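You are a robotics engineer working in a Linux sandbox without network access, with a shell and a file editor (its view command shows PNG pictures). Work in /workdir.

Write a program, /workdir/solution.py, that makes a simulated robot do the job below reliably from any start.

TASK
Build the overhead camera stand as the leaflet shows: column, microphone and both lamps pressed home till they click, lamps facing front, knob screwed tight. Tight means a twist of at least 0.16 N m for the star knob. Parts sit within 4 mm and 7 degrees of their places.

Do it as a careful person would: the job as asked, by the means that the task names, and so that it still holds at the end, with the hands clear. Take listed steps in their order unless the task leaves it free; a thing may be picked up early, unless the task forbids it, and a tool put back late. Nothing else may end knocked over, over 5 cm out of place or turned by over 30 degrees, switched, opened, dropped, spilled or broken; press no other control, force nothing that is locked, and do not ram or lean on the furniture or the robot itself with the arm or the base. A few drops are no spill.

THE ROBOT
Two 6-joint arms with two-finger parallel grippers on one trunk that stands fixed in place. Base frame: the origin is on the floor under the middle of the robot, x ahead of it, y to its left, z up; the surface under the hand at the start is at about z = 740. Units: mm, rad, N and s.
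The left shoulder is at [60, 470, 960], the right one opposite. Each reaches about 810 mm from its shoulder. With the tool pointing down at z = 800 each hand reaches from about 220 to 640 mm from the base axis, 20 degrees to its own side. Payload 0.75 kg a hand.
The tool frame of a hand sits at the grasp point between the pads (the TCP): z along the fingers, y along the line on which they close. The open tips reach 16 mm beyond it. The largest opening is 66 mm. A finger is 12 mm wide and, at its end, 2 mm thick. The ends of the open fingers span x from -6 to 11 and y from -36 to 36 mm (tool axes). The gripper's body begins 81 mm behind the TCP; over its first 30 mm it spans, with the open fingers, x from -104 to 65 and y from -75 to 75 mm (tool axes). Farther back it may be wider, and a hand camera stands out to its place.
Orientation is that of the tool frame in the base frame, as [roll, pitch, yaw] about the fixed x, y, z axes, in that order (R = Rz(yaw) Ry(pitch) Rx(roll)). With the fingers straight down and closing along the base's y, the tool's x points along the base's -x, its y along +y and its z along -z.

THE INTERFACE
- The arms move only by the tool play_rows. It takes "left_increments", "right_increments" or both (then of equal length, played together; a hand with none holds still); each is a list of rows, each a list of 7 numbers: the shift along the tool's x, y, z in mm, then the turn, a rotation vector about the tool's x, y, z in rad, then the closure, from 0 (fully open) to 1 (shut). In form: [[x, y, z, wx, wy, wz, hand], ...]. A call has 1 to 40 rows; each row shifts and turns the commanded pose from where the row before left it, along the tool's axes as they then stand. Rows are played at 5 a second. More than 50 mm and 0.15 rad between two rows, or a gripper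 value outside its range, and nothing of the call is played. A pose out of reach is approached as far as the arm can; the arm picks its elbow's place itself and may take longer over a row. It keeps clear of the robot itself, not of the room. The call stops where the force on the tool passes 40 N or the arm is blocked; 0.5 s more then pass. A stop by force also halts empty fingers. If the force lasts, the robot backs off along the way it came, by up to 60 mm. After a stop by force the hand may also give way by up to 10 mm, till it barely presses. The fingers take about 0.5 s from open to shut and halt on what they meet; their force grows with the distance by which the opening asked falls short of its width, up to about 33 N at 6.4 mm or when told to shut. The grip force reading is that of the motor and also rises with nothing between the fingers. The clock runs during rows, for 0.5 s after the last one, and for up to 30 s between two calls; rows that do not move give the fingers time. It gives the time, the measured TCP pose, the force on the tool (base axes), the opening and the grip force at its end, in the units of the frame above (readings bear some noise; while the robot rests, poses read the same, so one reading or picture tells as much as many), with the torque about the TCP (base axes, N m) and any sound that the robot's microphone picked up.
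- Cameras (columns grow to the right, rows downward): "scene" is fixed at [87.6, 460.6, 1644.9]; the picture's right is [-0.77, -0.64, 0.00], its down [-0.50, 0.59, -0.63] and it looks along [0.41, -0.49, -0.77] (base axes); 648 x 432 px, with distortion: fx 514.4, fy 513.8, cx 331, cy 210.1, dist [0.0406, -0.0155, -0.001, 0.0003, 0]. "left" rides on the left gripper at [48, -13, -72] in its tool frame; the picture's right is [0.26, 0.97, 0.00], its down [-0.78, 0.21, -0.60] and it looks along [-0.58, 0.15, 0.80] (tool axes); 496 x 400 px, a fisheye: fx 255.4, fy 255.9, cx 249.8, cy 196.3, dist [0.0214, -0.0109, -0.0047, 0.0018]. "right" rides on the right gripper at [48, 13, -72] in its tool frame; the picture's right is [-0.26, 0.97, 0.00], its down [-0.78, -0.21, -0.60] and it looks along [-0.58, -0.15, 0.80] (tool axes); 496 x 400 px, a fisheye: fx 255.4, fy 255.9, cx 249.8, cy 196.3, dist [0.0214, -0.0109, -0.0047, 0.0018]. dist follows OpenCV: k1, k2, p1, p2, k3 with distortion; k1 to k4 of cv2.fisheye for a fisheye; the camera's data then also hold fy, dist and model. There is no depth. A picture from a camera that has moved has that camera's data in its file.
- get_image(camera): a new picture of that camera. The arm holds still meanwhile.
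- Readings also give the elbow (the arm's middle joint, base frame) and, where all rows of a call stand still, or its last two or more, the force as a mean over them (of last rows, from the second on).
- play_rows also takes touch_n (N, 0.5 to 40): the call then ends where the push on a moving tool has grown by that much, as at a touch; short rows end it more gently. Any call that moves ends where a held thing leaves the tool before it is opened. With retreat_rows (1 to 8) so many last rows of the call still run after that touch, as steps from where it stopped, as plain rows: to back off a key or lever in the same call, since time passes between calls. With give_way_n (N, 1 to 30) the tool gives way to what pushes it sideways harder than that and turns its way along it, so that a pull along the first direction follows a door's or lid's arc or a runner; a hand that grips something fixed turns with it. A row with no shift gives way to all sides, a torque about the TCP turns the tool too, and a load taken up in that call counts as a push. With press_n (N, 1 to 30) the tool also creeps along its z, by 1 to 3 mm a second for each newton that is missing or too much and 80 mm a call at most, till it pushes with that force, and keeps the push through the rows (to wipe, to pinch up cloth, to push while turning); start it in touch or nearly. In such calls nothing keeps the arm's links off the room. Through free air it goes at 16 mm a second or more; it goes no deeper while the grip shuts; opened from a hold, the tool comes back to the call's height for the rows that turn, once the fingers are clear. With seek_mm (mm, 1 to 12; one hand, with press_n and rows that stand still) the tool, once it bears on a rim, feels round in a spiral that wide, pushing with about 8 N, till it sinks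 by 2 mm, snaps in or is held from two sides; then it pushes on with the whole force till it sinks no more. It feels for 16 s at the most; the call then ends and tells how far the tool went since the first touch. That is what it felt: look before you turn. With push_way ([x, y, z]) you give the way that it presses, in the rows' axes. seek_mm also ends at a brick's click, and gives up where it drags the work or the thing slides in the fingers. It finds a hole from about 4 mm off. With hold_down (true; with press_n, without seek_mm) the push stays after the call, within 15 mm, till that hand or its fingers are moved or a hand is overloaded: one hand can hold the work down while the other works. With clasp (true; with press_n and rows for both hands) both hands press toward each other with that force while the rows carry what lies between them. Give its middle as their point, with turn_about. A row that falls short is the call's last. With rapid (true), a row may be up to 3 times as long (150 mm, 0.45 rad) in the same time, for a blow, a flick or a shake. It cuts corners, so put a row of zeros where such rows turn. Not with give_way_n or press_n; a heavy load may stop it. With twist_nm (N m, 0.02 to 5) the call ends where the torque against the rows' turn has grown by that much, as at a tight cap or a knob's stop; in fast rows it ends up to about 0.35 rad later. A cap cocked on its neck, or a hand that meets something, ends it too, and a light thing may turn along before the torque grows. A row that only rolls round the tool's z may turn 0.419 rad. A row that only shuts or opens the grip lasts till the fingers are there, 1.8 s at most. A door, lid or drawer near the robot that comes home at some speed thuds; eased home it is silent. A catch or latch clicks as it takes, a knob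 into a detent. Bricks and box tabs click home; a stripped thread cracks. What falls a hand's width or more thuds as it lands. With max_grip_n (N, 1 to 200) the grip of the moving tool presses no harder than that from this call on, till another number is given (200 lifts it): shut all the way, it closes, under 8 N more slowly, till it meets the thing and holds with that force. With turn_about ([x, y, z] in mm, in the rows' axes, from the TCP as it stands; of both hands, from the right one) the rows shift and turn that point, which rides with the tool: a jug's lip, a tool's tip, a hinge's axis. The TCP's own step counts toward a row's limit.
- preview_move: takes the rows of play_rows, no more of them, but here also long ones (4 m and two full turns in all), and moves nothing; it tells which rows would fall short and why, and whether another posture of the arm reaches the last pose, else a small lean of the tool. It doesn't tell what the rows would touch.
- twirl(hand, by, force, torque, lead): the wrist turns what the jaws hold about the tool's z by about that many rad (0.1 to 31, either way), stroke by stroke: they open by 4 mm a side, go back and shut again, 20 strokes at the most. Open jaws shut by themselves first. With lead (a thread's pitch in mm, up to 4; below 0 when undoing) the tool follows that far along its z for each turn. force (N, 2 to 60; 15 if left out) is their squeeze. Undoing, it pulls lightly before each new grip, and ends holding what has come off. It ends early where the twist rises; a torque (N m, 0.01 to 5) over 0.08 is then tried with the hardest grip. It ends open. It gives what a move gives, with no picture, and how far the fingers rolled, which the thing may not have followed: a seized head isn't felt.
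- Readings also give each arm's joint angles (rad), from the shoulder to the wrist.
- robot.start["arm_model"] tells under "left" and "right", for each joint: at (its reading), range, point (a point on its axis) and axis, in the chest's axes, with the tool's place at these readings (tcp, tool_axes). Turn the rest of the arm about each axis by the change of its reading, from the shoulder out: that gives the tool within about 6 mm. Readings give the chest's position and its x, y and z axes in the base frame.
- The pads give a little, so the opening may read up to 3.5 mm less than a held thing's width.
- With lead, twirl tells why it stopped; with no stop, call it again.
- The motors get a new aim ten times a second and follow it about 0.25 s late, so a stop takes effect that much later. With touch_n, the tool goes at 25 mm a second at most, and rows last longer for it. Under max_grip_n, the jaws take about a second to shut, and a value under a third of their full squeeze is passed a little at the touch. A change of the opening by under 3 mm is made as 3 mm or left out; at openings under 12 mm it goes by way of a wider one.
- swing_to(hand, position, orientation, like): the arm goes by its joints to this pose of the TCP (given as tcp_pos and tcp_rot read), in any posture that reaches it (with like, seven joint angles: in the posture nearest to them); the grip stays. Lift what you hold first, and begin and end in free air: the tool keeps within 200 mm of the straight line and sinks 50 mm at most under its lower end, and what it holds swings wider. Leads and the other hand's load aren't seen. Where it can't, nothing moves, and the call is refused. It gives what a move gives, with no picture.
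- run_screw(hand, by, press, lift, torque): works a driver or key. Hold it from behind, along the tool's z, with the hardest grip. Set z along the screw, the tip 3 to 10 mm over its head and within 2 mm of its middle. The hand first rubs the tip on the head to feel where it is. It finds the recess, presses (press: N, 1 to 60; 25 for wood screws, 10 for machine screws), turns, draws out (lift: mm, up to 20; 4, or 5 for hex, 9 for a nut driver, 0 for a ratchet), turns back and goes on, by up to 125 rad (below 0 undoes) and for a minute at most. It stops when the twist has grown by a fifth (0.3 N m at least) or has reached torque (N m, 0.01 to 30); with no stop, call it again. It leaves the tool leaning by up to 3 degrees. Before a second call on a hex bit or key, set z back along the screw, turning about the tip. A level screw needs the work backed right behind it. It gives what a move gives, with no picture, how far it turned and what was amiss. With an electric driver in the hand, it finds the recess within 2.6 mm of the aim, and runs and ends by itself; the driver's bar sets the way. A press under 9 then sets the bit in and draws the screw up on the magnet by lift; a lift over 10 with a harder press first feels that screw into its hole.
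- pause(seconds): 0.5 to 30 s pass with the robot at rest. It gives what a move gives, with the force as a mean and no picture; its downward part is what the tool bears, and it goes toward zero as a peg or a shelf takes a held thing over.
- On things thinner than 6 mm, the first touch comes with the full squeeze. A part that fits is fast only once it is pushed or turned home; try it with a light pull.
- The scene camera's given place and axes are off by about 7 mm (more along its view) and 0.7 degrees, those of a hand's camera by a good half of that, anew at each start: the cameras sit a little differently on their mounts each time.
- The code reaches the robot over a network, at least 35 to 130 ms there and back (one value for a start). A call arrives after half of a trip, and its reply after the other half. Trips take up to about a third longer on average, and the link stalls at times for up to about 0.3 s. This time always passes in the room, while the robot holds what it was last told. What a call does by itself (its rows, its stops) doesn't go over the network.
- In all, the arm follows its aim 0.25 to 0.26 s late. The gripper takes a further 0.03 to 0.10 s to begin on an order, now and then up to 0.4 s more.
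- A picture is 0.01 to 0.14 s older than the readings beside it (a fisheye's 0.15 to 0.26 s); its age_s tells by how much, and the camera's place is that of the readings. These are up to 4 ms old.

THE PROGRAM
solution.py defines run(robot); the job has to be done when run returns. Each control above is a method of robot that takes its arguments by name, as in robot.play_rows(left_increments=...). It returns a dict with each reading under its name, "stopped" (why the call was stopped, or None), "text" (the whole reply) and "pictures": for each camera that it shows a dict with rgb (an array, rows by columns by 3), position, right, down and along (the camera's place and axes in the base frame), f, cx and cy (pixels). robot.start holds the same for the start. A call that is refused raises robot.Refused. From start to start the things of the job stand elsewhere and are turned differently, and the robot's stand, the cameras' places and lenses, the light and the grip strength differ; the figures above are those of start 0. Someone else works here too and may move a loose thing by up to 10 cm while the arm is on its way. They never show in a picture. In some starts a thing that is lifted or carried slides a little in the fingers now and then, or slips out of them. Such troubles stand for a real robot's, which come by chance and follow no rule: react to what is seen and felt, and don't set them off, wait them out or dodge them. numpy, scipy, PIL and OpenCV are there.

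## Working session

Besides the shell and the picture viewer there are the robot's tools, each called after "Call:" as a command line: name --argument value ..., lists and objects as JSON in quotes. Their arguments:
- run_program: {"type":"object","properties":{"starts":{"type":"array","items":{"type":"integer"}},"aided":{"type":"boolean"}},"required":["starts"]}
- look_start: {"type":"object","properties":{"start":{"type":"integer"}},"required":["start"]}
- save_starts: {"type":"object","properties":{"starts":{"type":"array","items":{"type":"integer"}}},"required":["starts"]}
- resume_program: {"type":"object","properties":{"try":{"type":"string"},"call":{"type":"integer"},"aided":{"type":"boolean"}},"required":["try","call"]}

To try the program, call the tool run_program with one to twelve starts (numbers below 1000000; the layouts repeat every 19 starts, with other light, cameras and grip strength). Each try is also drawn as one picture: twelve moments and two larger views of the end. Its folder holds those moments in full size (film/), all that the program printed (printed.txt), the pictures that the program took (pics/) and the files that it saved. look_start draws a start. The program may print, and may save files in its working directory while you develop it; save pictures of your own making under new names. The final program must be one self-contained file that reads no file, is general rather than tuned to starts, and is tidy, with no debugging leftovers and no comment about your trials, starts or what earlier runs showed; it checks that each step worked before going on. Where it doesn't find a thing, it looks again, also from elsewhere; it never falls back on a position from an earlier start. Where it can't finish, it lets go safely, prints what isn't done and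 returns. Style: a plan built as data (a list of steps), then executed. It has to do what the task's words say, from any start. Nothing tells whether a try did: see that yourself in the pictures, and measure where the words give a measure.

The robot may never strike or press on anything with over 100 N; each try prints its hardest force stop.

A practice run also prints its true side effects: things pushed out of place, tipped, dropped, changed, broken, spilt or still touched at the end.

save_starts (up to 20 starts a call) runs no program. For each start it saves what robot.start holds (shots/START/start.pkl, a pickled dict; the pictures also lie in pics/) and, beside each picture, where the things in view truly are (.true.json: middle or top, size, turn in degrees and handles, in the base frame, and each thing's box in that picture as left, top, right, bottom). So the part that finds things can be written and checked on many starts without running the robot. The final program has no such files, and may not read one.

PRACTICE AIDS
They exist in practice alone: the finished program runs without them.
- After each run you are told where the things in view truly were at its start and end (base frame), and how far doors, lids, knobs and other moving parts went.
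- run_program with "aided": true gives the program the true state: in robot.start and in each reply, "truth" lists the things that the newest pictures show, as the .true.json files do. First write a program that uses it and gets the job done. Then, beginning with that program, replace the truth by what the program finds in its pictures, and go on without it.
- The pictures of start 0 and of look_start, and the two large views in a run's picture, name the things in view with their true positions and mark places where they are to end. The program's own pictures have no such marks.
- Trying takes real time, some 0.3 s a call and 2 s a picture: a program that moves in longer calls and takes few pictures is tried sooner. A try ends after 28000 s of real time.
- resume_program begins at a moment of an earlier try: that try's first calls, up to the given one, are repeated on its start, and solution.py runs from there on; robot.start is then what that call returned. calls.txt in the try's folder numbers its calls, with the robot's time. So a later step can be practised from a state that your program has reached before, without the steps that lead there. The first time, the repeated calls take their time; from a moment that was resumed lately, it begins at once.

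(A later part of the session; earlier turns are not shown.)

```bash
cd /workdir; cat src/f_world.py
```

```text
# ---------------------------------------------------------------- what is known of the bench
class Thing:
    """A part or a board. Its pose is kept relative to what carries it: a hand, a part, or nothing.
    A part that is built in has a home on its carrier, and some play there. A part whose outline is the
    same from front and back is told once its looks have shown which is which; it is tumbled while it may be
    lying on any end. Its origin is where it was picked up, its witness the arm that saw it last."""

    def __init__(self, name, kind=None):
        self.name, self.kind = name, kind or name
        self.shape = SHAPES[self.kind]
        self.parent, self.local, self.pivot = None, None, np.zeros(3)
        self.home, self.play, self.place = None, None, np.array([450.0, 0, TABLE])
        self.told, self.tumbled, self.origin, self.witness, self.dropped = False, False, None, None, None

    @property
    def known(self):
        return self.local is not None and (not isinstance(self.parent, Thing) or self.parent.known)

    @property
    def seated(self):
        return self.home is not None

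    @property
    def root(self):
        return self.parent.root if isinstance(self.parent, Thing) else self

    @property
    def T(self):
        return self.local if self.parent is None else self.parent.T @ self.local

    @property
    def middle(self):
        return carry(self.T, self.shape.bounds.mean(0))


class Belief:
    """A Kalman filter over the arms' joint errors, the cameras' mounts and the things' poses."""

    def __init__(self, arms, things):
        self.arms, self.things = arms, things
        keys = [*arms, *[(arm, 'mount') for arm in arms], *things]
        self.slot = {key: slice(6 * i, 6 * i + 6) for i, key in enumerate(keys)}
        self.P = np.eye(6 * len(keys))
        self.corner, self.leaflet = np.array([190.0, -680.0]), np.array([np.inf, -np.inf])
        for arm in arms:
            self.forget(arm, np.full(6, 0.035))
            self.forget((arm, 'mount'), spread(4.5, 4.5, 0.35, 0.35))

    def forget(self, key, sigma):
        i = self.slot[key]
        self.P[i, :], self.P[:, i] = 0, 0
        self.doubt(key, sigma)

    def doubt(self, key, sigma, pivot=None):
        """Add to the uncertainty; a pivot is the point of a thing about which it may have turned."""
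        M = np.diag(sigma) if pivot is None else lever(-key.local[:3, :3] @ pivot) * sigma
        self.P[self.slot[key], self.slot[key]] += M @ M.T

    def doubt_waists(self, sigma):
        """Doubt whether the arms agree: both may be turned about their waists, each with what it has seen."""
        way = np.zeros(len(self.P))
        for arm in self.arms:
            way[self.slot[arm].start] = 1
        for t in self.things:
            if t.known and t.witness and not t.parent:
                way[self.slot[t]] = np.r_[np.cross(EZ, t.T[:3, 3] - t.witness.shoulder), EZ]
        self.P += np.outer(way, way) * (sigma / norm(self.arms[0].shoulder - self.arms[1].shoulder)) ** 2

    def put(self, thing, T, sigma, parent=None):
        thing.parent, thing.local = parent, T if parent is None else inv(parent.T) @ T
        self.forget(thing, sigma)

    def bodies(self, *without):
        return [(t.shape, t.T) for t in self.things if t.known and t not in without]

    def aim(self, view):
        view.T = view.arm.chain(view.q + view.arm.offset)[0] @ view.arm.mount

    def effect(self, view, thing, origin):
        """How errors in the state show as a nudge of a thing (or the fingers) in front of a camera."""
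        A = np.zeros((6, len(self.P)))
        tool, J = view.arm.chain(view.q + view.arm.offset)[:2]
        A[:, self.slot[view.arm, 'mount']] = -lever(origin - view.T[:3, 3]) @ np.kron(np.eye(2), tool[:3, :3])
        while isinstance(thing, Thing):
            axes = np.eye(3) if thing.parent is None else thing.parent.T[:3, :3]
            A[:, self.slot[thing]] = lever(origin - thing.T[:3, 3]) @ np.kron(np.eye(2), axes)
            thing = thing.parent
        if thing is not view.arm:
            A[:, self.slot[view.arm]] = -lever(origin - tool[:3, 3]) @ J
        return A

    def cover(self, view, thing):
        A = self.effect(view, thing, thing.T[:3, 3])
        return A @ self.P @ A.T

    def learn(self, view, thing, fit):
        """Take in a fit of a thing, or of an arm's own fingers."""
        seen = inv(view.T) @ fit.T
        A = self.effect(view, thing, fit.T[:3, 3])
        cover = A @ self.P @ A.T
        gain = self.P @ A.T @ np.linalg.inv(cover)
        for _ in range(2):
            change = gain @ gap(view.T @ seen, thing.T)
            for arm in self.arms:
                arm.offset = arm.offset + change[self.slot[arm]]
                arm.mount = nudged(arm.mount, change[self.slot[arm, 'mount']])
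            for t in self.things:
                if t.local is not None:
                    t.local = nudged(t.local, change[self.slot[t]])
            self.aim(view)
        self.P -= gain @ (cover - np.linalg.inv(np.linalg.inv(cover) + fit.knowledge)) @ gain.T
        self.P = (self.P + self.P.T) / 2

    def snapshot(self):
        return (self.P.copy(), [(a.offset, a.mount) for a in self.arms],
                [(t.parent, t.local, t.told) for t in self.things])

    def restore(self, snapshot):
        self.P = snapshot[0].copy()
        for arm, state in zip(self.arms, snapshot[1]):
            arm.offset, arm.mount = state
        for t, state in zip(self.things, snapshot[2]):
            t.parent, t.local, t.told = state

    def fit(self, view, thing, guess=None):
        """The best fit of a thing in a picture; the less is known, the more tries it gets."""
        self.aim(view)
        cover, others, best = self.cover(view, thing), self.bodies(thing), None
        doubt = np.sqrt(np.trace(cover[:3, :3]))
        for seed in range(1 + int(min(doubt / 4, 7 if thing.kind in GROUND else 2))):
            fit = view.align(thing.shape, thing.T, cover, others, best.T if best and seed % 2 else guess, seed)
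            if fit and (fit.share > 0.2 or fit.count > 40):
                fit.doubt = doubt
                best = max(best or fit, fit, key=lambda f: f.score / (1 + f.spill))
            if best and (best.edges > 0.85 or best.score < 0.15):
                break
        return best

    def see(self, view, thing, guess=None, least=0.3, share=0.0):
        """Fit a thing in a picture and learn from the fit if it is good: the wider the doubt, the better."""
        fit = self.fit(view, thing, guess)
        if fit is not None:
            sharp = fit.edges > 0.7 and fit.agree > least / 2
            fair = fit.score > least and fit.edges > 0.4 + 0.2 * ramp(fit.doubt, 4, 10) * (guess is None)
            fit.good = fit.surprise < 6 and (sharp or fair) and (fit.doubt < 12 or fit.share > share)
            if fit.good:
                self.learn(view, thing, fit)
                thing.root.witness = view.arm
                if thing.kind in SIDED:
                    self.tell_sides(view, thing, fit)
        return fit

    def tell_sides(self, view, thing, fit):
        """Turn a thing round where its looks say so: a lamp by its light panel, the camera by its colours."""
        others, ways = view.in_line(thing.shape, thing.T, self.bodies(thing)), (fit.T, fit.T @ HALF_TURN)
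        ratings = colours = [view.colours(thing.shape, T, others)[0] for T in ways]
        if thing.kind == 'lamp':
            panels = np.array([view.contrast(T @ LAMP_FRONT, 10, (16.3, 16.3), others) for T in ways])
            near = norm(thing.middle - view.T[:3, 3]) < 250
            ratings = 1.0 * (panels > 0.5) - near * (panels < 0.15)
        if ratings[1] > ratings[0] + 0.08:
            thing.local, fit.score = thing.local @ HALF_TURN, fit.edges * colours[1]
        thing.told = thing.told or abs(ratings[1] - ratings[0]) > 0.08

    def floor(self, points):
        """The height of the table, board or base plate under each point."""
        z = np.full(len(points), TABLE)
        for t in self.things:
            if t.kind in GROUND and t.known:
                plate = t.shape.solids[0]
                z[(np.abs(carry(inv(t.T), points)[:, :2]) < plate.half[:2]).all(1)] = TABLE + plate.hi[2]
        return z

    def telling(self, view, paint, others):
        """The pixels of a paint that nothing known explains and that lie before the table."""
        x, y, _ = view.on_level(np.mgrid[0:view.height:4, 0:view.width:4][::-1].reshape(2, -1).T, TABLE).T
        table = (x > self.corner[0] - 10) & (y > self.corner[1] - 60)
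        if paint in GREYS:
            table &= (x < self.leaflet[0] + 40) | (y > self.leaflet[1])
        table = cv2.resize(np.uint8(table.reshape(len(view.free[::4]), -1)), (view.width, view.height))
        return view.unexplained(paint, others) * table

    def guesses(self, thing, views, centre, radius, mistakes, lying, count):
        """Poses near a place, but not at some others, at which the pictures have a thing's colours."""
        cell, size = 4.0, thing.shape.size
        axes = [np.arange(max(c - radius, lo) - size / 2, min(c + radius, hi) + size / 2, cell)
                for c, lo, hi in zip(centre, self.corner, (780, 680))]
        grid = np.stack([*np.meshgrid(*axes, indexing='ij'), np.zeros([len(a) for a in axes])], -1)
        allowed = (grid[..., :2] > self.corner).all(-1)
        for place in mistakes:
            allowed &= np.linalg.norm(grid[..., :2] - place[:2], axis=-1) > 30
        level = thing.kind in GROUND
        grid[..., 2] = TABLE if level else self.floor(grid.reshape(-1, 3)).reshape(grid.shape[:2])
        core, pad = thing.shape.core(90 if level else 40), int(size / 2 / cell) + 2
        riders = [t for t in self.things if t.root is thing and t is not thing]
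        extra = [(carry(inv(thing.T) @ t.T, point), paint) for t in riders for point, paint in t.shape.core(20)]
        core += [(point, paint) for point, paint in extra if paint not in GREYS and norm(point[:2]) < size / 2]
        others = self.bodies(thing, *riders)
        for view in views:
            self.aim(view)
        ratings = {paint: [self.telling(view, paint, others) for view in views] for paint in {p for _, p in core}}
        layers = {}

        def layer(paint, height):
            if (paint, height) not in layers:
                total, seen = 0.02 * 255 * 0.3, 0.02
                for view, rating in zip(views, ratings[paint]):
                    uv = view.pixels(grid + height * EZ).astype(np.float32)
                    free = cv2.remap(view.free, uv, None, cv2.INTER_NEAREST)
                    total, seen = total + cv2.remap(rating, uv, None, cv2.INTER_LINEAR) * free, seen + free
                layers[paint, height] = np.pad(np.float32(total / seen / 255), pad)
            return layers[paint, height]

        found, fold = [], HABITS[thing.kind][0]
        for number, stance in enumerate(stances(thing.kind)):
            if lying != (number > 0):
                continue
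            period = 360 if number else 360 / fold if fold else 1
            for yaw in np.arange(0, period, 20 if size < 100 else 5):
                T = flat(0, 0, 0, yaw) @ stance
                score = np.zeros(grid.shape[:2], np.float32)
                for point, paint in core:
                    x, y, z = carry(T, point)
                    i, j = pad + round(x / cell), pad + round(y / cell)
                    score += layer(paint, 7 * int(z / 7) + 3)[i:i + score.shape[0], j:j + score.shape[1]]
                score = cv2.GaussianBlur(score, (0, 0), 0.8) * allowed / len(core)
                for _ in range(3):
                    i, j = np.unravel_index(score.argmax(), score.shape)
                    found.append((score[i, j], number, yaw, period, shifted(T, grid[i, j])))
                    score[max(i - 7, 0):i + 8, max(j - 7, 0):j + 8] = 0
        kept = []
        for score, number, yaw, period, T in sorted(found, key=lambda f: -f[0]):
            if score < 0.25 or len(kept) == count:
                break
            near = [(n, y, apart(T, other)[0]) for n, y, other in kept if apart(T, other)[0] < 40]
            slight = min(25, 2500 / size)
            alike = any(n == number and abs(wrap(yaw - y, period)) < slight and d < 25 for n, y, d in near)
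            if len(near) < 0.7 * count and not alike:
                kept.append((number, yaw, T))
        return [T for _, _, T in kept]

    def sift(self, thing, views, poses, sigma, count):
        """Of very many poses of a thing, the few that the pictures speak for most, after some random steps uphill."""
        shape, others, rng = thing.shape, self.bodies(thing), np.random.default_rng(0)
        for view in views:
            self.aim(view)
        ratings = [{paint: np.maximum(view.unexplained(paint, others), view.paints[paint] // 2)
                    for _, paint in shape.core(20)} for view in views]
        tries = poses[:, None]
        for blur, keep in ((6, 320), (6, 200), (4, 120), (3, 60), (2, 40), (2, 40)):
            maps = [view.edge_map(blur) for view in views]
            edges, lines, colours, shown = np.hstack([
                sum(view.glance(shape, batch, *sight) for view, *sight in zip(views, maps, ratings))
                for batch in np.array_split(tries.reshape(-1, 4, 4), 12)])
            scores = ((0.2 + edges / (lines + 0.5)) * colours / (shown + 0.3)).reshape(len(tries), -1)
            order = np.argsort(-scores.max(1))[:keep]
            poses = tries[order, scores[order].argmax(1)]
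            tries = scattered(np.repeat(poses, 25, 0), shape.bounds.mean(0), sigma * blur / 6, rng).reshape(-1, 25, 4, 4)
            tries[:, 0] = poses
        corners = carry_all(poses, shape.corners)
        apart = np.linalg.norm(corners[:, None] - corners, axis=3).max(2)
        return [T for i, T in enumerate(poses) if (apart[i, :i] > 10).all()][:count]

    def landings(self, thing, views):
        """Poses in which a thing that has dropped may have come to rest, even askew on others."""
        shape, rng, count = thing.shape, np.random.default_rng(len(views)), 30000
        sigma = rng.choice([0.12, 0.4, 1.0], (count, 1)) * spread(55, 0, 90, 50)
        poses = scattered(np.repeat([thing.dropped], count, 0), shape.bounds.mean(0), sigma, rng)
        corners = carry_all(poses, shape.corners)
        height = (corners[..., 2] - self.floor(corners.reshape(-1, 3)).reshape(count, -1)).min(1)
        poses[:, 2, 3] -= height * np.minimum(rng.uniform(0, 1.5, count), 1)
        return self.sift(thing, views, poses, np.r_[[5.0] * 3, [15 / shape.size] * 3], 8)

    def weigh(self, thing, views, guess, parent, sigma):
        """Take a thing to be near a guessed pose, or in a place on its parent, and rate that by the pictures.
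        Gives the rating and the number of marks that it rests on."""
        if parent is None:
            level = thing.kind in GROUND
            tilt = 0.1 if level else 1.5 if tilt_of(guess) < 1 else 6
            sigma = spread(25, 0.3 if level else 8, tilt, min(25, 1500 / thing.shape.size))
            thing.told = False
        self.put(thing, guess, sigma, parent)
        for view in views:
            self.aim(view)
        shown = [(v.marks(thing.shape, guess, self.bodies(thing)), v) for v in views]
        shown = sorted([(m.weight.sum() * m.share, v) for m, v in shown if m.share > 0.25], key=lambda s: -s[0])
        total, count, shares = 0.0, 1e-6, 0.0
        for i, (_, view) in enumerate(shown[:3]):
            fit = self.see(view, thing, None if i or parent else guess, least=0.15)
            if fit is not None:
                total += fit.count * fit.score / (1 + fit.spill)
                count, shares = count + fit.count, shares + fit.share
                if total / count < 0.2:
                    break
        return total / count * min(1.0, 0.55 + 0.55 * shares), count

    def choose(self, thing, views, guesses, least, parent=None, sigma=None):
        """Settle on the best of some guesses, if the pictures bear it out. Gives its rating, or else 0."""
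        before = after = self.snapshot()
        best = rating = 0.0
        for guess in guesses:
            score, count = self.weigh(thing, views, guess, parent, sigma)
            score -= 0.03 * (tilt_of(guess) > 10)
            evidence = (score - 0.25) * (1 if parent else count)
            if score > least and evidence > 1.04 * best:
                best, rating, after = evidence, score, self.snapshot()
            self.restore(before)
            if rating > 0.68 and tilt_of(guess) < 10:
                break
        self.restore(after)
        return rating

    def find(self, thing, views, centre, radius, mistakes=()):
        """Search the pictures for a thing, where it stood before and near a place. Gives the find's rating."""
        former = [T for T in (thing.T if thing.known else None, thing.origin) if T is not None]
        guesses = [T for T in former if all(norm((T[:3, 3] - place)[:2]) > 30 for place in mistakes)]
        for way in ((False, 7), (True, 10 + 3 * len(HABITS[thing.kind][1]))):
            guesses += self.guesses(thing, views, centre, radius, mistakes, *way)
        thing.tumbled = thing.kind == 'lamp'
        return self.choose(thing, views, guesses, 0.33)
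```

```bash
cd /workdir; cat src/h_job.py
```

```text
# ---------------------------------------------------------------- looking and handling
# How a part may have moved in the fingers since the last look: by how far it slid down, and the doubt of that.
SLIDES = [(0, np.r_[0.4, 0.1, 0.4, 0.003, 0.01, 0.003]),
          *[(depth, np.r_[3, 0.2, 3, 0.005, 0.1, 0.005]) for depth in (0, 6, 12, 18)],
          (0, np.r_[9, 0.4, 9, 0.02, 0.4, 0.02])]
SHIFTS = spread(0.25, 0.05, 0.03, 0.15), spread(4, 0.3, 0.3, 3)


class Bench(Planner):
    """Both arms at work: looking, taking, setting down."""

    def __init__(self, robot):
        arms = [Arm(robot, side) for side in ('left', 'right')]
        self.boards = {arm.side: Thing(arm.side + ' board', 'board') for arm in arms}
        self.parts = {'base': Thing('base'), **{name: Thing(name, nest[0]) for name, nest in NESTS.items()}}
        super().__init__(arms, [*self.boards.values(), *self.parts.values()])
        self.base, self.busy = self.parts['base'], list(arms)

    def travel(self, arm, goal):
        """Go to a pose by a clear way, with the other arm out of the way."""
        for other in self.busy:
            if other is not arm:
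                self.park(other)
        self.busy = [arm]
        self.go(arm, goal)

    def go(self, arm, goal):
        arm.resync()
        distance, angle = apart(goal, arm.T)
        if not (arm.glide(goal) if distance < 20 and angle < 8 else arm.follow(self.way(arm, goal), rest=3)):
            raise Trouble(f'the {arm.side} arm was stopped')
        if apart(goal, arm.T)[0] > 35:
            arm.lose_aim()
            raise Trouble(f'the {arm.side} arm has not arrived')

    def park(self, arm):
        self.go(arm, pose((330, 500 * arm.outward, 1030), facing(0)))

    def snap(self, arm):
        view = arm.picture()
        mask_fingers(view)
        arm.cast = view.sort_colours(arm.cast)
        self.doubt(arm, np.full(6, 0.0012))
        return view

    def look(self, arm, *watched):
        """Take a picture and learn from all that is known in it. Its fits tell what was seen."""
        view = self.snap(arm)
        view.fits = {}
        near = [t for t in self.things if t.known and not isinstance(t.parent, Arm) and
                (t in watched or norm(t.middle - view.T[:3, 3]) < 260 + 1.2 * t.shape.size)]
        loose = sorted((t for t in near if t.root is not self.base), key=lambda t: -t.shape.size)
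        for thing in loose:
            if thing not in watched:
                self.see(view, thing, least=0.45, share=0.55)
        self.track_stand(view, [t for t in near if t not in loose], watched)
        for thing in watched:
            if thing in loose:
                self.track(view, [thing], [partial(self.doubt, thing, sigma) for sigma in SHIFTS])
        if arm.load:
            self.track(view, [arm.load], [partial(self.slide, arm, *slide) for slide in SLIDES], 0.76)
        return view

    def slide(self, arm, depth, sigma):
        part = arm.load
        part.local = shifted(part.local, -depth * arm.T[2, :3] * [1, 0, 1])
        self.doubt(part, sigma, part.pivot)

    def track(self, view, things, doubts, enough=0.72):
        """Fit things, with more and more doubt of their poses until they fit well. Gives how well they do."""
        before, best = self.snapshot(), (-1.0, None, {})
        for doubt in doubts:
            doubt()
            fits = {t: fit for t in things for fit in [self.see(view, t)] if fit}
            counts = np.array([fit.count for fit in fits.values()])
            edges = counts @ [fit.edges * fit.good for fit in fits.values()] / max(counts.sum(), 1)
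            if edges > best[0] + 0.05:
                best = edges, self.snapshot() if edges else before, fits
            self.restore(before)
            if not fits or best[0] > enough:
                break
        self.restore(best[1])
        self.aim(view)
        view.fits.update({t: fit for t, fit in best[2].items() if fit.good})
        return best[0]

    def track_stand(self, view, parts, watched):
        """Follow the stand by those of its parts that show best; a picture that belies it is marked."""
        def steady():
            self.doubt(self.base, SHIFTS[0])
            for part in parts:
                if part.seated:
                    self.doubt(part, part.play / 10)

        def shaken(sigma):
            base = self.base.T
            self.put(self.base, flat(*base[:2, 3], TABLE, yaw_of(base)), sigma)
            for part in parts:
                if part.seated:
                    self.put(part, part.parent.T @ part.home, part.play, part.parent)
            self.doubt_waists(sigma[0])

        self.aim(view)
        counts = {t: view.marks(t.shape, t.T, view.in_line(t.shape, t.T, self.bodies(t))).weight.sum() for t in parts}
        shown = sorted((t for t in parts if counts[t] > 25), key=lambda t: -counts[t] * (1 + (t is self.base)))
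        shown = [t for i, t in enumerate(shown) if i < 4 or t in watched]
        view.stand = self.track(view, shown, [steady, partial(shaken, SHIFTS[1])])
        plain = sum(counts[t] for t in shown) > 150
        if plain and view.stand < 0.4:
            view.stand = max(view.stand, self.track(view, shown, [partial(shaken, spread(12, 0.3, 0.3, 6))]))
        view.belied = plain and view.stand < 0.25

    def look_at(self, point, distance, *watched, arms=None, **whence):
        arms = arms or [arm for arm in self.arms if not arm.load]
        arm, T = self.viewpoint(np.array(point, float), distance, arms, **whence)
        if arm is None:
            return []
        self.travel(arm, T)
        if not arm.load:
            arm.grip(WIDEST)
        return [self.look(arm, *watched)]

    def approach(self, arm, goal, *watched):
        """Go to a pose that depends on the stand's, and make sure that the stand is where it is thought to be."""
        views = []
        for _ in range(4):
            self.travel(arm, goal())
            self.widen(arm)
            view = self.look(arm, *watched)
            if view.stand > 0.55 or views and views[-1].stand > 0.55 and not view.belied:
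                return
            views += self.look_at(self.base.middle + 50 * EZ, 260, arms=[arm], unlike=[v.T for v in views])
            if not views or views[-1].stand < 0.4:
                self.search(self.base)
        raise Trouble('the stand is not where it is looked for')

    def gauge_fingers(self, arm):
        """Learn how the camera sits on the hand, from the outline of the fingers."""
        for _ in range(3):
            view = arm.picture()
            shape, cover = fingers_shape(arm.width, arm.mount), self.cover(view, arm)
            fit = max((view.align(shape, arm.T, cover, seed=seed) for seed in range(5)), key=lambda f: f.edges)
            if fit.edges > 0.9:
                break
            self.go(arm, nudged(arm.T, np.r_[15, 0, 0, 0, 0, 0.25]))
        self.learn(view, arm, fit)

    def find_board(self, arm):
        board = self.boards[arm.side]
        for x, y in ((450, 270), (420, 380), (440, 160), (560, 300), (330, 280)):
            spot = np.array([x, y * arm.outward, TABLE])
            self.travel(arm, self.viewpoint(spot, 350, [arm])[1])
            if arm.cast is None:
                self.gauge_fingers(arm)
            view = self.snap(arm)
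            before = self.snapshot()
            if self.find(board, [view.silhouette()], spot[:2], 200):
                board.local = board.local @ flat(0, 0, 0, 90 * round((-90 - yaw_of(board.T)) / 90))
                self.doubt(arm, np.full(6, 0.006))
                self.doubt(board, spread(3, 0, 0, 1))
                fit = self.see(view, board)
                if fit and fit.good and fit.edges > 0.7 and fit.share > 0.6:
                    return view
                self.restore(before)
        raise Trouble(f'the {board.name} is not to be seen')

    def survey(self):
        """Find the boards, the base and the parts."""
        views = []
        for arm in self.arms[::-1]:
            views.append(self.find_board(arm))
            board = self.boards[arm.side]
            if arm.side == 'right':
                self.corner, self.leaflet = board.T[:2, 3] - [219, 375], board.T[:2, 3] + [135, 320]
            for x, y in ((110, 130), (-120, 130), (-20, -170)):
                views += self.look_at(board.T[:3, 3] + [x, y * arm.outward, 0], 330, arms=[arm])
            if not self.base.known:
                self.find(self.base, views[-4:], (500, 0), 250)
        for name, (_, side, nest) in NESTS.items():
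            board, part = self.boards[side], self.parts[name]
            part.place = carry(board.T, nest)
            self.choose(part, views, [board.T @ pose(nest)], 0.4, board, spread(1.5, 0.7, 0.7, 2))
        for name, (_, side, _) in NESTS.items():
            if not self.parts[name].known:
                self.find(self.parts[name], views, self.boards[side].T[:2, 3], 215)
        for part in self.parts.values():
            if not part.known:
                self.search(part)
        self.bound_leaflet()

    def search(self, part):
        """Look for a part, first round its last place and then all over the bench."""
        place = np.maximum((part.middle if part.known else part.place)[:2], self.corner + 30)
        spots = sorted(product((320, 460, 600), range(-520, 521, 173)), key=lambda spot: norm(spot - place))
        part.home, views, mistakes = None, [], []
        for spot in [place, place, *spots]:
            views += self.look_at([*spot, TABLE + BOARD], 300, unlike=[view.T for view in views[-1:]])
            for _ in range(3 if len(views) > 1 else 0):
                before = self.snapshot()
                if not self.find(part, views[-4:], spot, 160, mistakes):
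                    break
                mistakes.append(part.middle)
                if self.verify(part):
                    return self.bound_leaflet()
                self.restore(before)
        raise Trouble(f'the {part.name} is not to be found')

    def verify(self, part):
        """Whether closer looks bear out a find. They also tell better how the part lies."""
        views, place = [], part.middle
        for _ in range(2):
            views += self.look_at(place, 160 + part.shape.size / 2, unlike=[view.T for view in views])
        fits = [self.fit(view, part) for view in views] if self.find(part, views, place[:2], 25) else []
        return any(fit and fit.edges > 0.56 and fit.share > 0.35 for fit in fits)

    def find_front(self, part):
        """Look at a part from one side after another until its front is known."""
        views = []
        for _ in range(5):
            if part.kind in SIDED and not part.told:
                views += self.look_at(part.middle, 190, part, unlike=[view.T for view in views])

    def find_foot(self, lamp):
        """Look at a lamp's ends in turn for the hole in its foot. Where none shows, it is underneath."""
        faces = [lamp.T @ end @ LAMP_FOOT for end in LAMP_ENDS]
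        signs, views = np.array([0.1 * (face[2, 2] < -0.7) for face in faces]), []
        for i in [*range(4)] * 2:
            if signs[i] == 0 and signs.max() < 0.2:
                unlike = [view.T for view in views]
                for view in self.look_at(lamp.middle, 170, lamp, unlike=unlike, side=faces[i][:3, 2]):
                    pits = np.array([view.contrast(face, 2.5, (11, 9), self.bodies(lamp)) for face in faces])
                    signs, views = signs - np.nan_to_num(pits + 0.3), views + [view]
        down = faces[signs.argmax()][:3, 2]
        lamp.local = lamp.local @ min(LAMP_ENDS, key=lambda end: (lamp.T @ end)[:3, 2] @ down)
        lamp.tumbled = False

    def take(self, part, plan):
        """Grip a part as a plan says, made anew after each look at it. Gives the move that was chosen."""
        if any(arm.load for arm in self.arms):
            raise Trouble('a hand is not free')
        seen = False
        for _ in range(8):
            if not part.known:
                self.search(part)
            if part.tumbled:
                self.find_foot(part)
            self.find_front(part)
            move = plan()
            if move is None:
                self.search(part)
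                raise Trouble(f'the {part.name} cannot be gripped')
            arm, T = move.arm, move.lying @ move.hold.tool
            distance, angle = apart(backed(T, STAND_OFF), arm.T)
            if seen and distance < 14 and angle < 12:
                if self.close_on(part, move):
                    return move
                seen = False
            else:
                self.travel(arm, backed(T, STAND_OFF))
                arm.grip(WIDEST)
                seen = part in self.look(arm, part).fits
            if not seen:
                self.search(part)
        raise Trouble(f'the {part.name} could not be taken')

    def close_on(self, part, move):
        arm, hold = move.arm, move.hold
        part.local = part.local @ inv(part.T) @ move.lying
        arm.grip(move.opening)
        arm.settle(backed(part.T @ hold.tool, 22), 3.0)
        if part not in self.look(arm, part).fits or apart(part.T @ hold.tool, arm.T)[1] > 15:
            arm.shift(backed(arm.T, 25))
            return False
        arm.settle(part.T @ hold.tool, 2.2, PAD, step=7)
        local = inv(arm.T) @ part.T
        arm.grip(0.0)
        if not -5 < arm.width - hold.width < 3:
            arm.grip(move.opening)
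            arm.shift(backed(arm.T, STAND_OFF))
            return False
        if part is not self.base:
            centre, across = carry(local, hold.centre), local[:3, :3] @ hold.tool[:3, 1]
            if hold.round:
                across = unit(EY - local[1, 2] * local[:3, 2])
            R = rot(np.cross(across, EY)) @ local[:3, :3]
            part.origin, part.pivot = part.T, hold.centre
            part.parent, part.local = arm, pose(centre * [1, 0, 1] - R @ hold.centre, R)
            self.forget(part, np.full(6, 1e-3))
            self.doubt(part, np.r_[1.2, 0.6, 1.2, np.radians([1, 2.5, 1])], part.pivot)
            arm.load, part.home = part, None
        return True

    def let_go(self, arm):
        """Open the fingers, draw back, and open them wide if there is room."""
        part, width = arm.load, arm.width
        arm.bear(0)
        if part:
            self.put(part, part.T, spread(1.5, 2, 1.5, 3))
            arm.load, part.pivot = None, np.zeros(3)
        arm.grip(min(width + 11, WIDEST))
        arm.shift(backed(arm.T, 32))
        self.widen(arm)

    def widen(self, arm):
        for opening in (WIDEST, 50.0, 30.0):
            if not arm.load and opening > arm.opening and self.room(arm, opening, [arm.T], self.bodies()) > 5:
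                arm.grip(opening)

    def set_down(self, arm, rest):
        part = arm.load
        self.travel(arm, raised(rest, 20) @ inv(part.local))
        self.look(arm, part)
        arm.glide(raised(rest, -2) @ inv(part.local), step=5, free=False)
        self.let_go(arm)
        self.look(arm, part)

    def recover(self):
        """After trouble, get both hands empty and into free air."""
        for arm in self.arms:
            part = arm.load
            if part and arm.empty:
                part.place, part.parent, part.local, part.pivot, arm.load = part.middle, None, None, np.zeros(3), None
            elif part and self.clearance(carry(part.T, part.shape.skin), self.bodies(part)) < 0:
                self.let_go(arm)
            elif part:
                self.set_down(arm, self.plan_rest(arm))
                part.tumbled = part.kind == 'lamp'
            if not arm.load and self.room(arm, arm.width, [arm.T], self.bodies()) < 12:
                self.let_go(arm)
```

```bash
cd /workdir; cat src/i_job.py
```

```text
# ---------------------------------------------------------------- the job
class Seat:
    """A part's place on its carrier. Heights count from there: at `over` the part is clear of the carrier, at
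    `entry` it meets the rim of the fit, at `rest` it bears before it is pressed or screwed, and from `fall`
    it may be let slide where the hand can't follow. Within `slack` it counts as down. Its play is in mm, degrees
    of tilt and degrees of turn."""

    def __init__(self, carrier, place, over, entry, rest=0.0, fall=0, slack=4.5, play=(0.5, 1.0, 2.0)):
        self.carrier, self.place, self.slack = carrier, np.array(place, float), slack
        self.over, self.entry, self.rest, self.falls = over, entry, rest, range(0, fall + 1, 6)
        self.inside = max(entry - 4.5, (entry + rest) / 2)
        self.play = spread(play[0], 0.7, *play[1:])

    def on(self, carrier, height=0.0, aside=(0, 0)):
        return carrier.T @ pose(self.place + (*aside, height))

    def miss(self, carrier, part):
        return carry(inv(self.on(carrier)), part.T[:3, 3])


def skew(carrier, part):
    """By how many degrees a part is turned from the way in which it belongs on its carrier."""
    if not HABITS[part.kind][0]:
        return tilt_of(inv(carrier.T) @ part.T)
    return min(apart(carrier.T @ twin, part.T)[1] for twin in twins(part.kind))


SEATS = {
    'battery': Seat('base', (48.1, -45, 18), 18, 18, play=(0.6, 1.0, 1.5)),
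    'column': Seat('base', (0, 20, 18), 34, 34, 1.0, play=(0.2, 0.3, 0.4)),
    'short spacer': Seat('column', (0, 0, 34), 126, 112, fall=42),
    'lamp bar': Seat('column', (0, 0, 56), 104, 90, fall=24, play=(0.5, 1.8, 2.2)),
    'left lamp': Seat('lamp bar', (-78, 0, 12), 8, 8, 1.5),
    'right lamp': Seat('lamp bar', (78, 0, 12), 8, 8, 1.5),
    'long spacer': Seat('column', (0, 0, 82), 78, 64, fall=12),
    'boom': Seat('column', (0, 0, 122), 38, 24, play=(0.5, 1.8, 2.2)),
    'knob': Seat('column', (0, 0, 148), 12, 12, 7.6, play=(0.5, 0.7, 20)),
    'counterweight': Seat('boom', (0, 60, 12), 18, 18),
    'microphone': Seat('boom', (0, -55, 12), 8, 8, 1.5),
    'camera': Seat('boom', (0, -112, 4), 23, 12, fall=6, slack=6.5, play=(0.7, 1.0, 1.5)),
}

# For each kind that is pressed: the height at which the fingertips press it, and their opening.
PRESSES = {'column': (146, 12.0), 'lamp': (36, 0.0), 'microphone': (45, 6.0), 'stud': (160, 0.0)}
# The forces of a press, call by call. A call ends at 40 N, so a stiff fit needs its last push all at once.
GRADUAL = (0, 0, 0, 4, 8), *[(force,) for force in range(11, 39, 3)]
ABRUPT = (0, 0, 0, 4, 8, 12), (16, 20), (48,)
ASIDES = (0, 0), (0, 0), (2.5, 0), (-2.5, 0), (0, 2.5), (0, -2.5), (3, 3), (-3, -3), (3, -3), (-3, 3)
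ASTRAY, SLID, FIRM, TIGHT, STROKE = 8.0, 10.0, 32.0, 0.25, 2.1
CLICKS = 'snap', 'click'

PLAN = [
    ('find', 'base'),
    ('site', 'base'),
    ('fit', 'battery'),
    ('fit', 'column'),
    ('press', 'column'),
    ('fit', 'short spacer'),
    ('fit', 'lamp bar'),
    ('fit', 'left lamp'),
    ('press', 'left lamp'),
    ('fit', 'right lamp'),
    ('press', 'right lamp'),
    ('fit', 'long spacer'),
    ('fit', 'boom'),
    ('fit', 'knob'),
    ('tighten', 'knob'),
    ('fit', 'counterweight'),
    ('fit', 'microphone'),
    ('press', 'microphone'),
    ('fit', 'camera'),
]

# The steps that put the column home again, should it come out of its click once the stack is on it.
REPAIR = [
    ('unscrew', 'knob'),
    ('press', 'column'),
    ('fit', 'knob'),
    ('tighten', 'knob'),
]


class Job(Bench):
    clicks = 0

    def execute(self, plan):
        """Do the steps in their order, each with a few tries. Gives those that are left undone."""
        for done, (action, name) in enumerate(plan):
            for _ in range(5):
                if self.attempt(getattr(self, 'do_' + action), self.parts[name]):
                    break
                self.attempt(self.recover)
            else:
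                return plan[done:]
        return []

    def attempt(self, action, *arguments):
        try:
            action(*arguments)
        except Exception as trouble:
            print('Trouble:', trouble)
            return False
        return True

    def do_find(self, _):
        self.survey()

    def stand_cost(self, poses):
        """How badly the base would stand at some poses: the knob needs an upright hand, and the parts need room."""
        def placed(points):
            return np.asarray(points) @ poses[:, :3, :3].transpose(0, 2, 1) + poses[:, None, :3, 3]

        socket, skin = placed([SEATS['column'].place])[:, 0, :2], self.base.shape.skin
        near, far = np.sort([np.linalg.norm(socket - arm.shoulder[:2], axis=1) for arm in self.arms], axis=0)
        rim = placed(skin[(skin[:, 2] == 16) & (np.abs(skin[:, :2]) > [79, 69]).any(1)])
        room = np.min([shape.distance(carry(inv(T), rim.reshape(-1, 3))).reshape(len(poses), -1).min(1)
                       for shape, T in self.bodies(self.base)], axis=0)
        edge = rim[..., 0].min(1) - self.corner[0]
        faults = np.array([(near - 532) / 12, (far - 590) / 45, (28 - room) / 12, (22 - edge) / 8])
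        return (np.maximum(faults, 0) ** 2).sum(0) + 50 * (room < 4)

    def better_site(self):
        """The nudge that would bring the base to a better place, or None."""
        here = self.base.T
        askew = np.radians(wrap(-90 - yaw_of(here)))
        ways = np.array(list(product(range(24, -241, -12), range(-120, 121, 12), [0], [0], [0], (0, askew / 2, askew))))
        costs = self.stand_cost(np.array([nudged(here, way) for way in ways]))
        costs += np.linalg.norm(ways * [1, 2.5, 0, 0, 0, 150], axis=1) / 250
        now = self.stand_cost(here[None])[0]
        for i in np.argsort(costs):
            if costs[i] > now - 0.6:
                return None
            if self.stand_cost(np.array([nudged(here, ways[i] * n / 8) for n in range(1, 8)])).max() < now + 25:
                return ways[i]

    def plan_drag(self):
        base, way, options = self.base, self.better_site(), []
        for arm, hold in product(self.arms, holds('base', base.T) if way is not None else []):
            T = base.T @ hold.tool
            weak = 4 * (abs(T[:3, 1] @ unit(way[:3])) < 0.7) + 3 * (hold.cost > 0.3)
            sideways = unit(way[:3]) @ unit(np.cross(EZ, T[:3, 3] - arm.shoulder))
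            goal = nudged(base.T, way / max(1, norm(way[:3]) / (40 if weak else 80), abs(way[5]) / 0.25))
            cost = strain(arm, T, backed(T, STAND_OFF), goal @ hold.tool)
            if np.isfinite(cost):
                extra, opening = self.rate_pick(arm, base, base.T, hold, self.bodies())
                cost += extra + weak + 4 * sideways ** 2 + 0.1 * np.abs(arm.solve(T) - arm.joints).sum()
                options.append(SimpleNamespace(cost=cost, arm=arm, lying=base.T, hold=hold, opening=opening, seat=goal))
        return min((o for o in options if np.isfinite(o.cost)), key=lambda o: o.cost, default=None)

    def do_site(self, base):
        """Draw the base to where both arms can work on it."""
        for _ in range(6):
            if self.better_site() is None:
                return
            move = self.take(base, self.plan_drag)
            arm = move.arm
            local = inv(arm.T) @ base.T
            goal = move.seat @ inv(local)
            push = arm.give(12 * unit(gap(goal, arm.T)[:3]))
            for _ in range(3):
                if not arm.glide(goal, free=False, push=push) or apart(goal, arm.T)[0] < 5:
                    break
                push = push + 0.6 * (arm.solve(goal) - arm.joints)
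            moved = arm.T @ local
            self.put(base, flat(*moved[:2, 3], TABLE, yaw_of(moved)), spread(5, 0.3, 0.1, 4))
            self.let_go(arm)
            if base not in self.look(arm, base).fits:
                self.search(base)

    def do_fit(self, part):
        """Take a part, if need be by way of a rest on the table, and put it in its seat."""
        seat = SEATS[part.name]
        carrier = self.parts[seat.carrier]

        def threaded():
            miss = seat.miss(carrier, part)
            return norm(miss[:2]) < 6 and -5 < miss[2] < seat.over + 5 and skew(carrier, part) < 15

        def plan():
            seats = [seat.on(carrier) @ twin for twin in twins(part.kind)]
            if threaded():
                seats = [min(seats, key=lambda T: apart(T, part.T)[1])]
            move = self.plan_move(part, part.T, seats, seat.over + 12, seat.falls)
            return move or self.plan_detour(part, seats, seat.over + 12, seat.falls)

        for _ in range(4):
            if part.seated:
                return
            move = self.take(part, plan)
            arm = move.arm
            if not threaded():
                self.clicks = self.heard(*CLICKS)
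                arm.glide(raised(arm.T, LIFT), step=8, free=False)
            self.look(arm, part)
            slid = norm(carry(part.local, part.pivot) - PAD) > SLID and not threaded()
            if slid or apart(move.seat, seat.on(carrier))[0] > 30:
                self.set_down(arm, part.origin if slid else move.seat)
                continue
            twin = min(twins(part.kind), key=lambda twin: apart(carrier.T @ twin, move.seat)[1])
            Fitting(self, arm, seat, twin).run(threaded())
            top = max(seat.miss(carrier, part)[2], seat.rest) + 4
            self.let_go(arm)
            self.confirm(part, arm, np.arange(seat.rest, top, 5))
        raise Trouble(f'the {part.name} could not be fitted')

    def confirm(self, part, arm, heights):
        """See that a part is in its seat, at the first of some heights; if not, see where it is."""
        seat = SEATS[part.name]
        carrier = self.parts[seat.carrier]
        loose = np.maximum(seat.play, spread(1.2, 2.2, 1.2, 2))
        self.put(part, seat.on(carrier, heights[0]), loose, carrier)
        part.home, views = None, [self.look(arm, carrier)]
        for _ in range(3):
            guesses = [seat.on(carrier, height) for height in heights]
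            if self.choose(part, views, guesses, 0.28, carrier, loose):
                miss = seat.miss(carrier, part)
                if norm(miss[:2]) < 4 and abs(miss[2] - heights[0]) < seat.slack and skew(carrier, part) < 7:
                    part.home, part.play = pose(seat.place + heights[0] * EZ), seat.play
                    if part.kind not in ('lamp bar', 'boom'):
                        self.put(part, carrier.T @ part.home, part.play, carrier)
                    return
                if len(views) > 1:
                    raise Trouble(f'the {part.name} is not down in its seat')
            views += self.look_at(part.middle, 190, carrier, unlike=[view.T for view in views])
        self.search(part)
        raise Trouble(f'the {part.name} has left its seat')

    def reach_over(self, part, point, height, leans, opening):
        """Bring a point of a hand above a part, look, and give the arm and the tool's pose in the part's axes."""
        for choice in leans:
            turns = [facing(heading, lean) for heading in range(-180, 180, 10) for lean in choice]
            poses = np.array([pose(carry(part.T, height * EZ) - R @ point, R) for R in turns])
            arm, T = self.best_pose(poses, opening, self.arms, self.bodies(part), 28)
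            if arm:
                break
        else:
            raise Trouble(f'the {part.name} is out of reach')
        hold = inv(part.T) @ T
        self.approach(arm, lambda: raised(part.T @ hold, 28), part)
        arm.grip(opening)
        return arm, hold

    def heard(self, *sounds):
        return sum(arm.heard.count(sound) for arm in self.arms for sound in sounds)

    def clicked(self):
        return self.heard(*CLICKS) > self.clicks

    def popped(self):
        """Whether something has been heard to come out of its click and not to go home again."""
        return self.heard('pop') > self.heard(*CLICKS) - sum(action == 'press' for action, _ in PLAN)

    def do_press(self, part):
        """Push on a part with the fingertips until it clicks, and ease off slowly, as a jolt may undo a click."""
        if not part.seated:
            self.do_fit(part)
        buried = part.kind == 'column' and self.parts['boom'].seated
        top, opening = PRESSES['stud' if buried else part.kind]
        for pushes in (GRADUAL, GRADUAL, ABRUPT):
            if self.clicked():
                break
            arm, hold = self.reach_over(part, TIP, top, [range(0, 41, 5)], opening)
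            arm.settle(raised(part.T @ hold, 6), 1.5, TIP, step=6)
            touch, give = arm.solve(part.T @ hold), arm.give(-EZ)
            for forces in pushes:
                done = arm.follow([touch + give * force for force in forces], free=False)
                if not done or self.clicked() or pushes is GRADUAL and arm.force > FIRM:
                    break
            arm.bear(0, rows=10)
            self.withdraw(arm)
            if not buried:
                self.confirm(part, arm, [0.0])
        if not self.clicked():
            raise Trouble(f'the {part.name} has not clicked')

    def straddle(self, knob):
        """Set open fingers round the knob, as upright as may be. Gives the arm."""
        arm, hold = self.reach_over(knob, PAD * EZ, 20, np.arange(0, 16, 3)[:, None], 46.0)
        arm.settle(knob.T @ hold, 1.5, step=6)
        return arm

    def withdraw(self, arm):
        arm.shift(raised(arm.T, 28))
        self.widen(arm)

    def do_unscrew(self, knob):
        """Spin the knob off its stud and lay it on the table."""
        seat, column = SEATS['knob'], self.parts['column']
        self.clicks = self.heard(*CLICKS)
        for _ in range(3 if knob.seated else 0):
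            arm = self.straddle(knob)
            opening = arm.opening
            for _ in range(4):
                arm.bear(0)
                arm.roll(STROKE, 0.4)
                arm.grip(0.0)
                arm.roll(-STROKE, 0.3)
                arm.grip(opening)
            self.withdraw(arm)
            self.confirm(knob, arm, [min(seat.miss(column, knob)[2] + 3, seat.rest)])
        if knob.parent is column:
            move = self.take(knob, lambda: self.plan_move(knob, knob.T, self.rests(knob), 30))
            move.arm.glide(raised(move.arm.T, LIFT), step=8, free=False)
            self.set_down(move.arm, move.seat)

    def do_tighten(self, knob):
        """Spin the knob down with a light grip, then twist it tight with a hard one."""
        if not knob.seated:
            self.do_fit(knob)
        seat, bound = SEATS['knob'], False
        for _ in range(8):
            arm = self.straddle(knob)
            if bound:
                tight = bound = self.twist(arm) and self.twist(arm, 0.3)
            else:
                tight, bound = False, self.spin(arm)
            self.withdraw(arm)
            knob.home, knob.play = pose(seat.place + 2 * EZ), spread(0.5, 3, 0.5, 20)
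            self.put(knob, knob.parent.T @ knob.home, knob.play, knob.parent)
            if knob not in self.look(arm, knob, self.parts['boom']).fits:
                self.confirm(knob, arm, [4.0])
            if tight and seat.miss(knob.parent, knob)[2] < 3.5:
                return self.confirm(knob, arm, [0.0])
        raise Trouble('the knob does not come tight')

    def spin(self, arm):
        """Turn the knob by some strokes, the first under a push to start its thread. Tells whether it binds."""
        opening, bound = arm.opening, False
        arm.bear(0)
        for stroke in range(5):
            arm.roll(-STROKE, 0.4)
            arm.grip(0.0, max_grip_n=10.0)
            held = not arm.empty
            if held and not stroke:
                arm.bear(3.0)
            bound = held and not arm.roll(STROKE, 0.3, twist_nm=0.1)
            if not stroke:
                arm.bear(0)
            arm.grip(opening, max_grip_n=200.0)
            if bound or not held:
                break
        return bound

    def twist(self, arm, within=1.4):
        """Tells whether the knob comes tight within some angle of a slow turn."""
        opening = arm.opening
        arm.bear(0)
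        arm.roll(-0.7, 0.4)
        arm.grip(0.0)
        stopped = not arm.empty and not arm.roll(0.7, 0.04, twist_nm=TIGHT) and 'torque' in arm.stopped
        tight = stopped and arm.q[5] + 0.7 < within
        arm.grip(opening)
        return tight

    def clear_off(self):
        """Put down whatever is still held, and take both hands out of the way."""
        for _ in range(3):
            if any(arm.load for arm in self.arms):
                self.attempt(self.recover)
        for arm in self.arms:
            self.attempt(self.park, arm)


class Fitting:
    """The way of one held part into its seat."""

    def __init__(self, bench, arm, seat, twin):
        self.bench, self.arm, self.seat, self.twin = bench, arm, seat, twin
        self.part, self.carrier = arm.load, bench.parts[seat.carrier]

    def tool(self, height, aside=(0, 0)):
        return self.seat.on(self.carrier, height, aside) @ self.twin @ inv(self.part.local)

    @property
    def miss(self):
        return self.seat.miss(self.carrier, self.part)

    def look(self):
        return self.bench.look(self.arm, self.part, self.carrier)

    def run(self, threaded):
        arm, height = self.arm, self.seat.over + 12
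        for _ in range(2):
            if not threaded:
                self.bench.approach(arm, partial(self.tool, height), self.part, self.carrier)
            if self.work_in():
                return
            arm.shift(raised(arm.T, height - self.miss[2]))
            threaded = False
        raise Trouble(f'the {self.part.name} would not go in')

    def work_in(self):
        """Tells whether the part has gone in. Where it sticks at the rim, it is tried anew a little aside."""
        seat, stuck = self.seat, True
        for tries, aside in enumerate(ASIDES):
            fresh = stuck and self.miss[2] > seat.inside
            if fresh:
                if self.miss[2] < seat.entry + 3 and not self.rise():
                    return True
                self.line_up(aside)
                self.arm.glide(self.tool(seat.entry + 3, aside), self.tool(max(seat.entry - 8, seat.rest - 3), aside),
                               step=3, free=False)
            depth = self.depth()
            stuck = self.sink(depth, fresh and self.miss[2] > seat.inside - 1) or not fresh
            if self.look().belied or norm(self.miss[:2]) > ASTRAY:
                return self.bench.clicked()
            if self.miss[2] < seat.inside and (self.miss[2] < depth + 5 or tries > 1):
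                return True
        return False

    def rise(self):
        """Lift the part off the rim. Tells whether it comes, as it doesn't once a thread has it."""
        height = self.miss[2]
        self.arm.glide(raised(self.arm.T, 7), step=4, free=False)
        return self.seat.rest < 5 or self.miss[2] > height + 2.5

    def line_up(self, aside):
        for _ in range(3):
            self.arm.glide(self.tool(self.seat.entry + 5, aside), step=6)
            self.look()
            if norm(self.miss[:2] - aside) < 2.5 and apart(self.tool(0), self.arm.T)[1] < 2:
                break

    def depth(self):
        """The height down to which the hand can take the part."""
        bench, seat = self.bench, self.seat
        return seat.rest + bench.rate_release(self.arm, self.tool(0), self.arm.width, seat.falls,
                                              bench.bodies(self.part))[1]

    def sink(self, depth, stuck):
        """Lower the part along the line that it has found, and stir where it sticks. Tells whether it is stuck."""
        arm, seat, stirs = self.arm, self.seat, 0
        for _ in range(12):
            height = self.miss[2]
            if height < min(depth + 2.5, seat.inside - 1):
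                stuck = False
                break
            if stirs == 2 or norm(self.miss[:2]) > ASTRAY:
                break
            if stuck:
                arm.stir(self.part.local[:3, 3], 1.6 + 0.5 * stirs, 5.0)
                stuck = self.miss[2] > height - 2.5
                stirs = stirs + 1 if stuck else 0
            else:
                goal = max(height - (10 if height > seat.entry - 12 else 30), depth - 2)
                arm.glide(self.tool(goal, self.miss[:2]), step=6, free=False)
                stuck = self.miss[2] > goal + 5
        arm.bear(0)
        return stuck


def run(robot):
    job = Job(robot)
    undone = job.execute(PLAN)
    if not undone and job.popped():
        undone = job.execute(REPAIR)
    job.clear_off()
    print('Not done: ' + ', '.join(f'{action} the {name}' for action, name in undone) if undone else 'All is done.')
```

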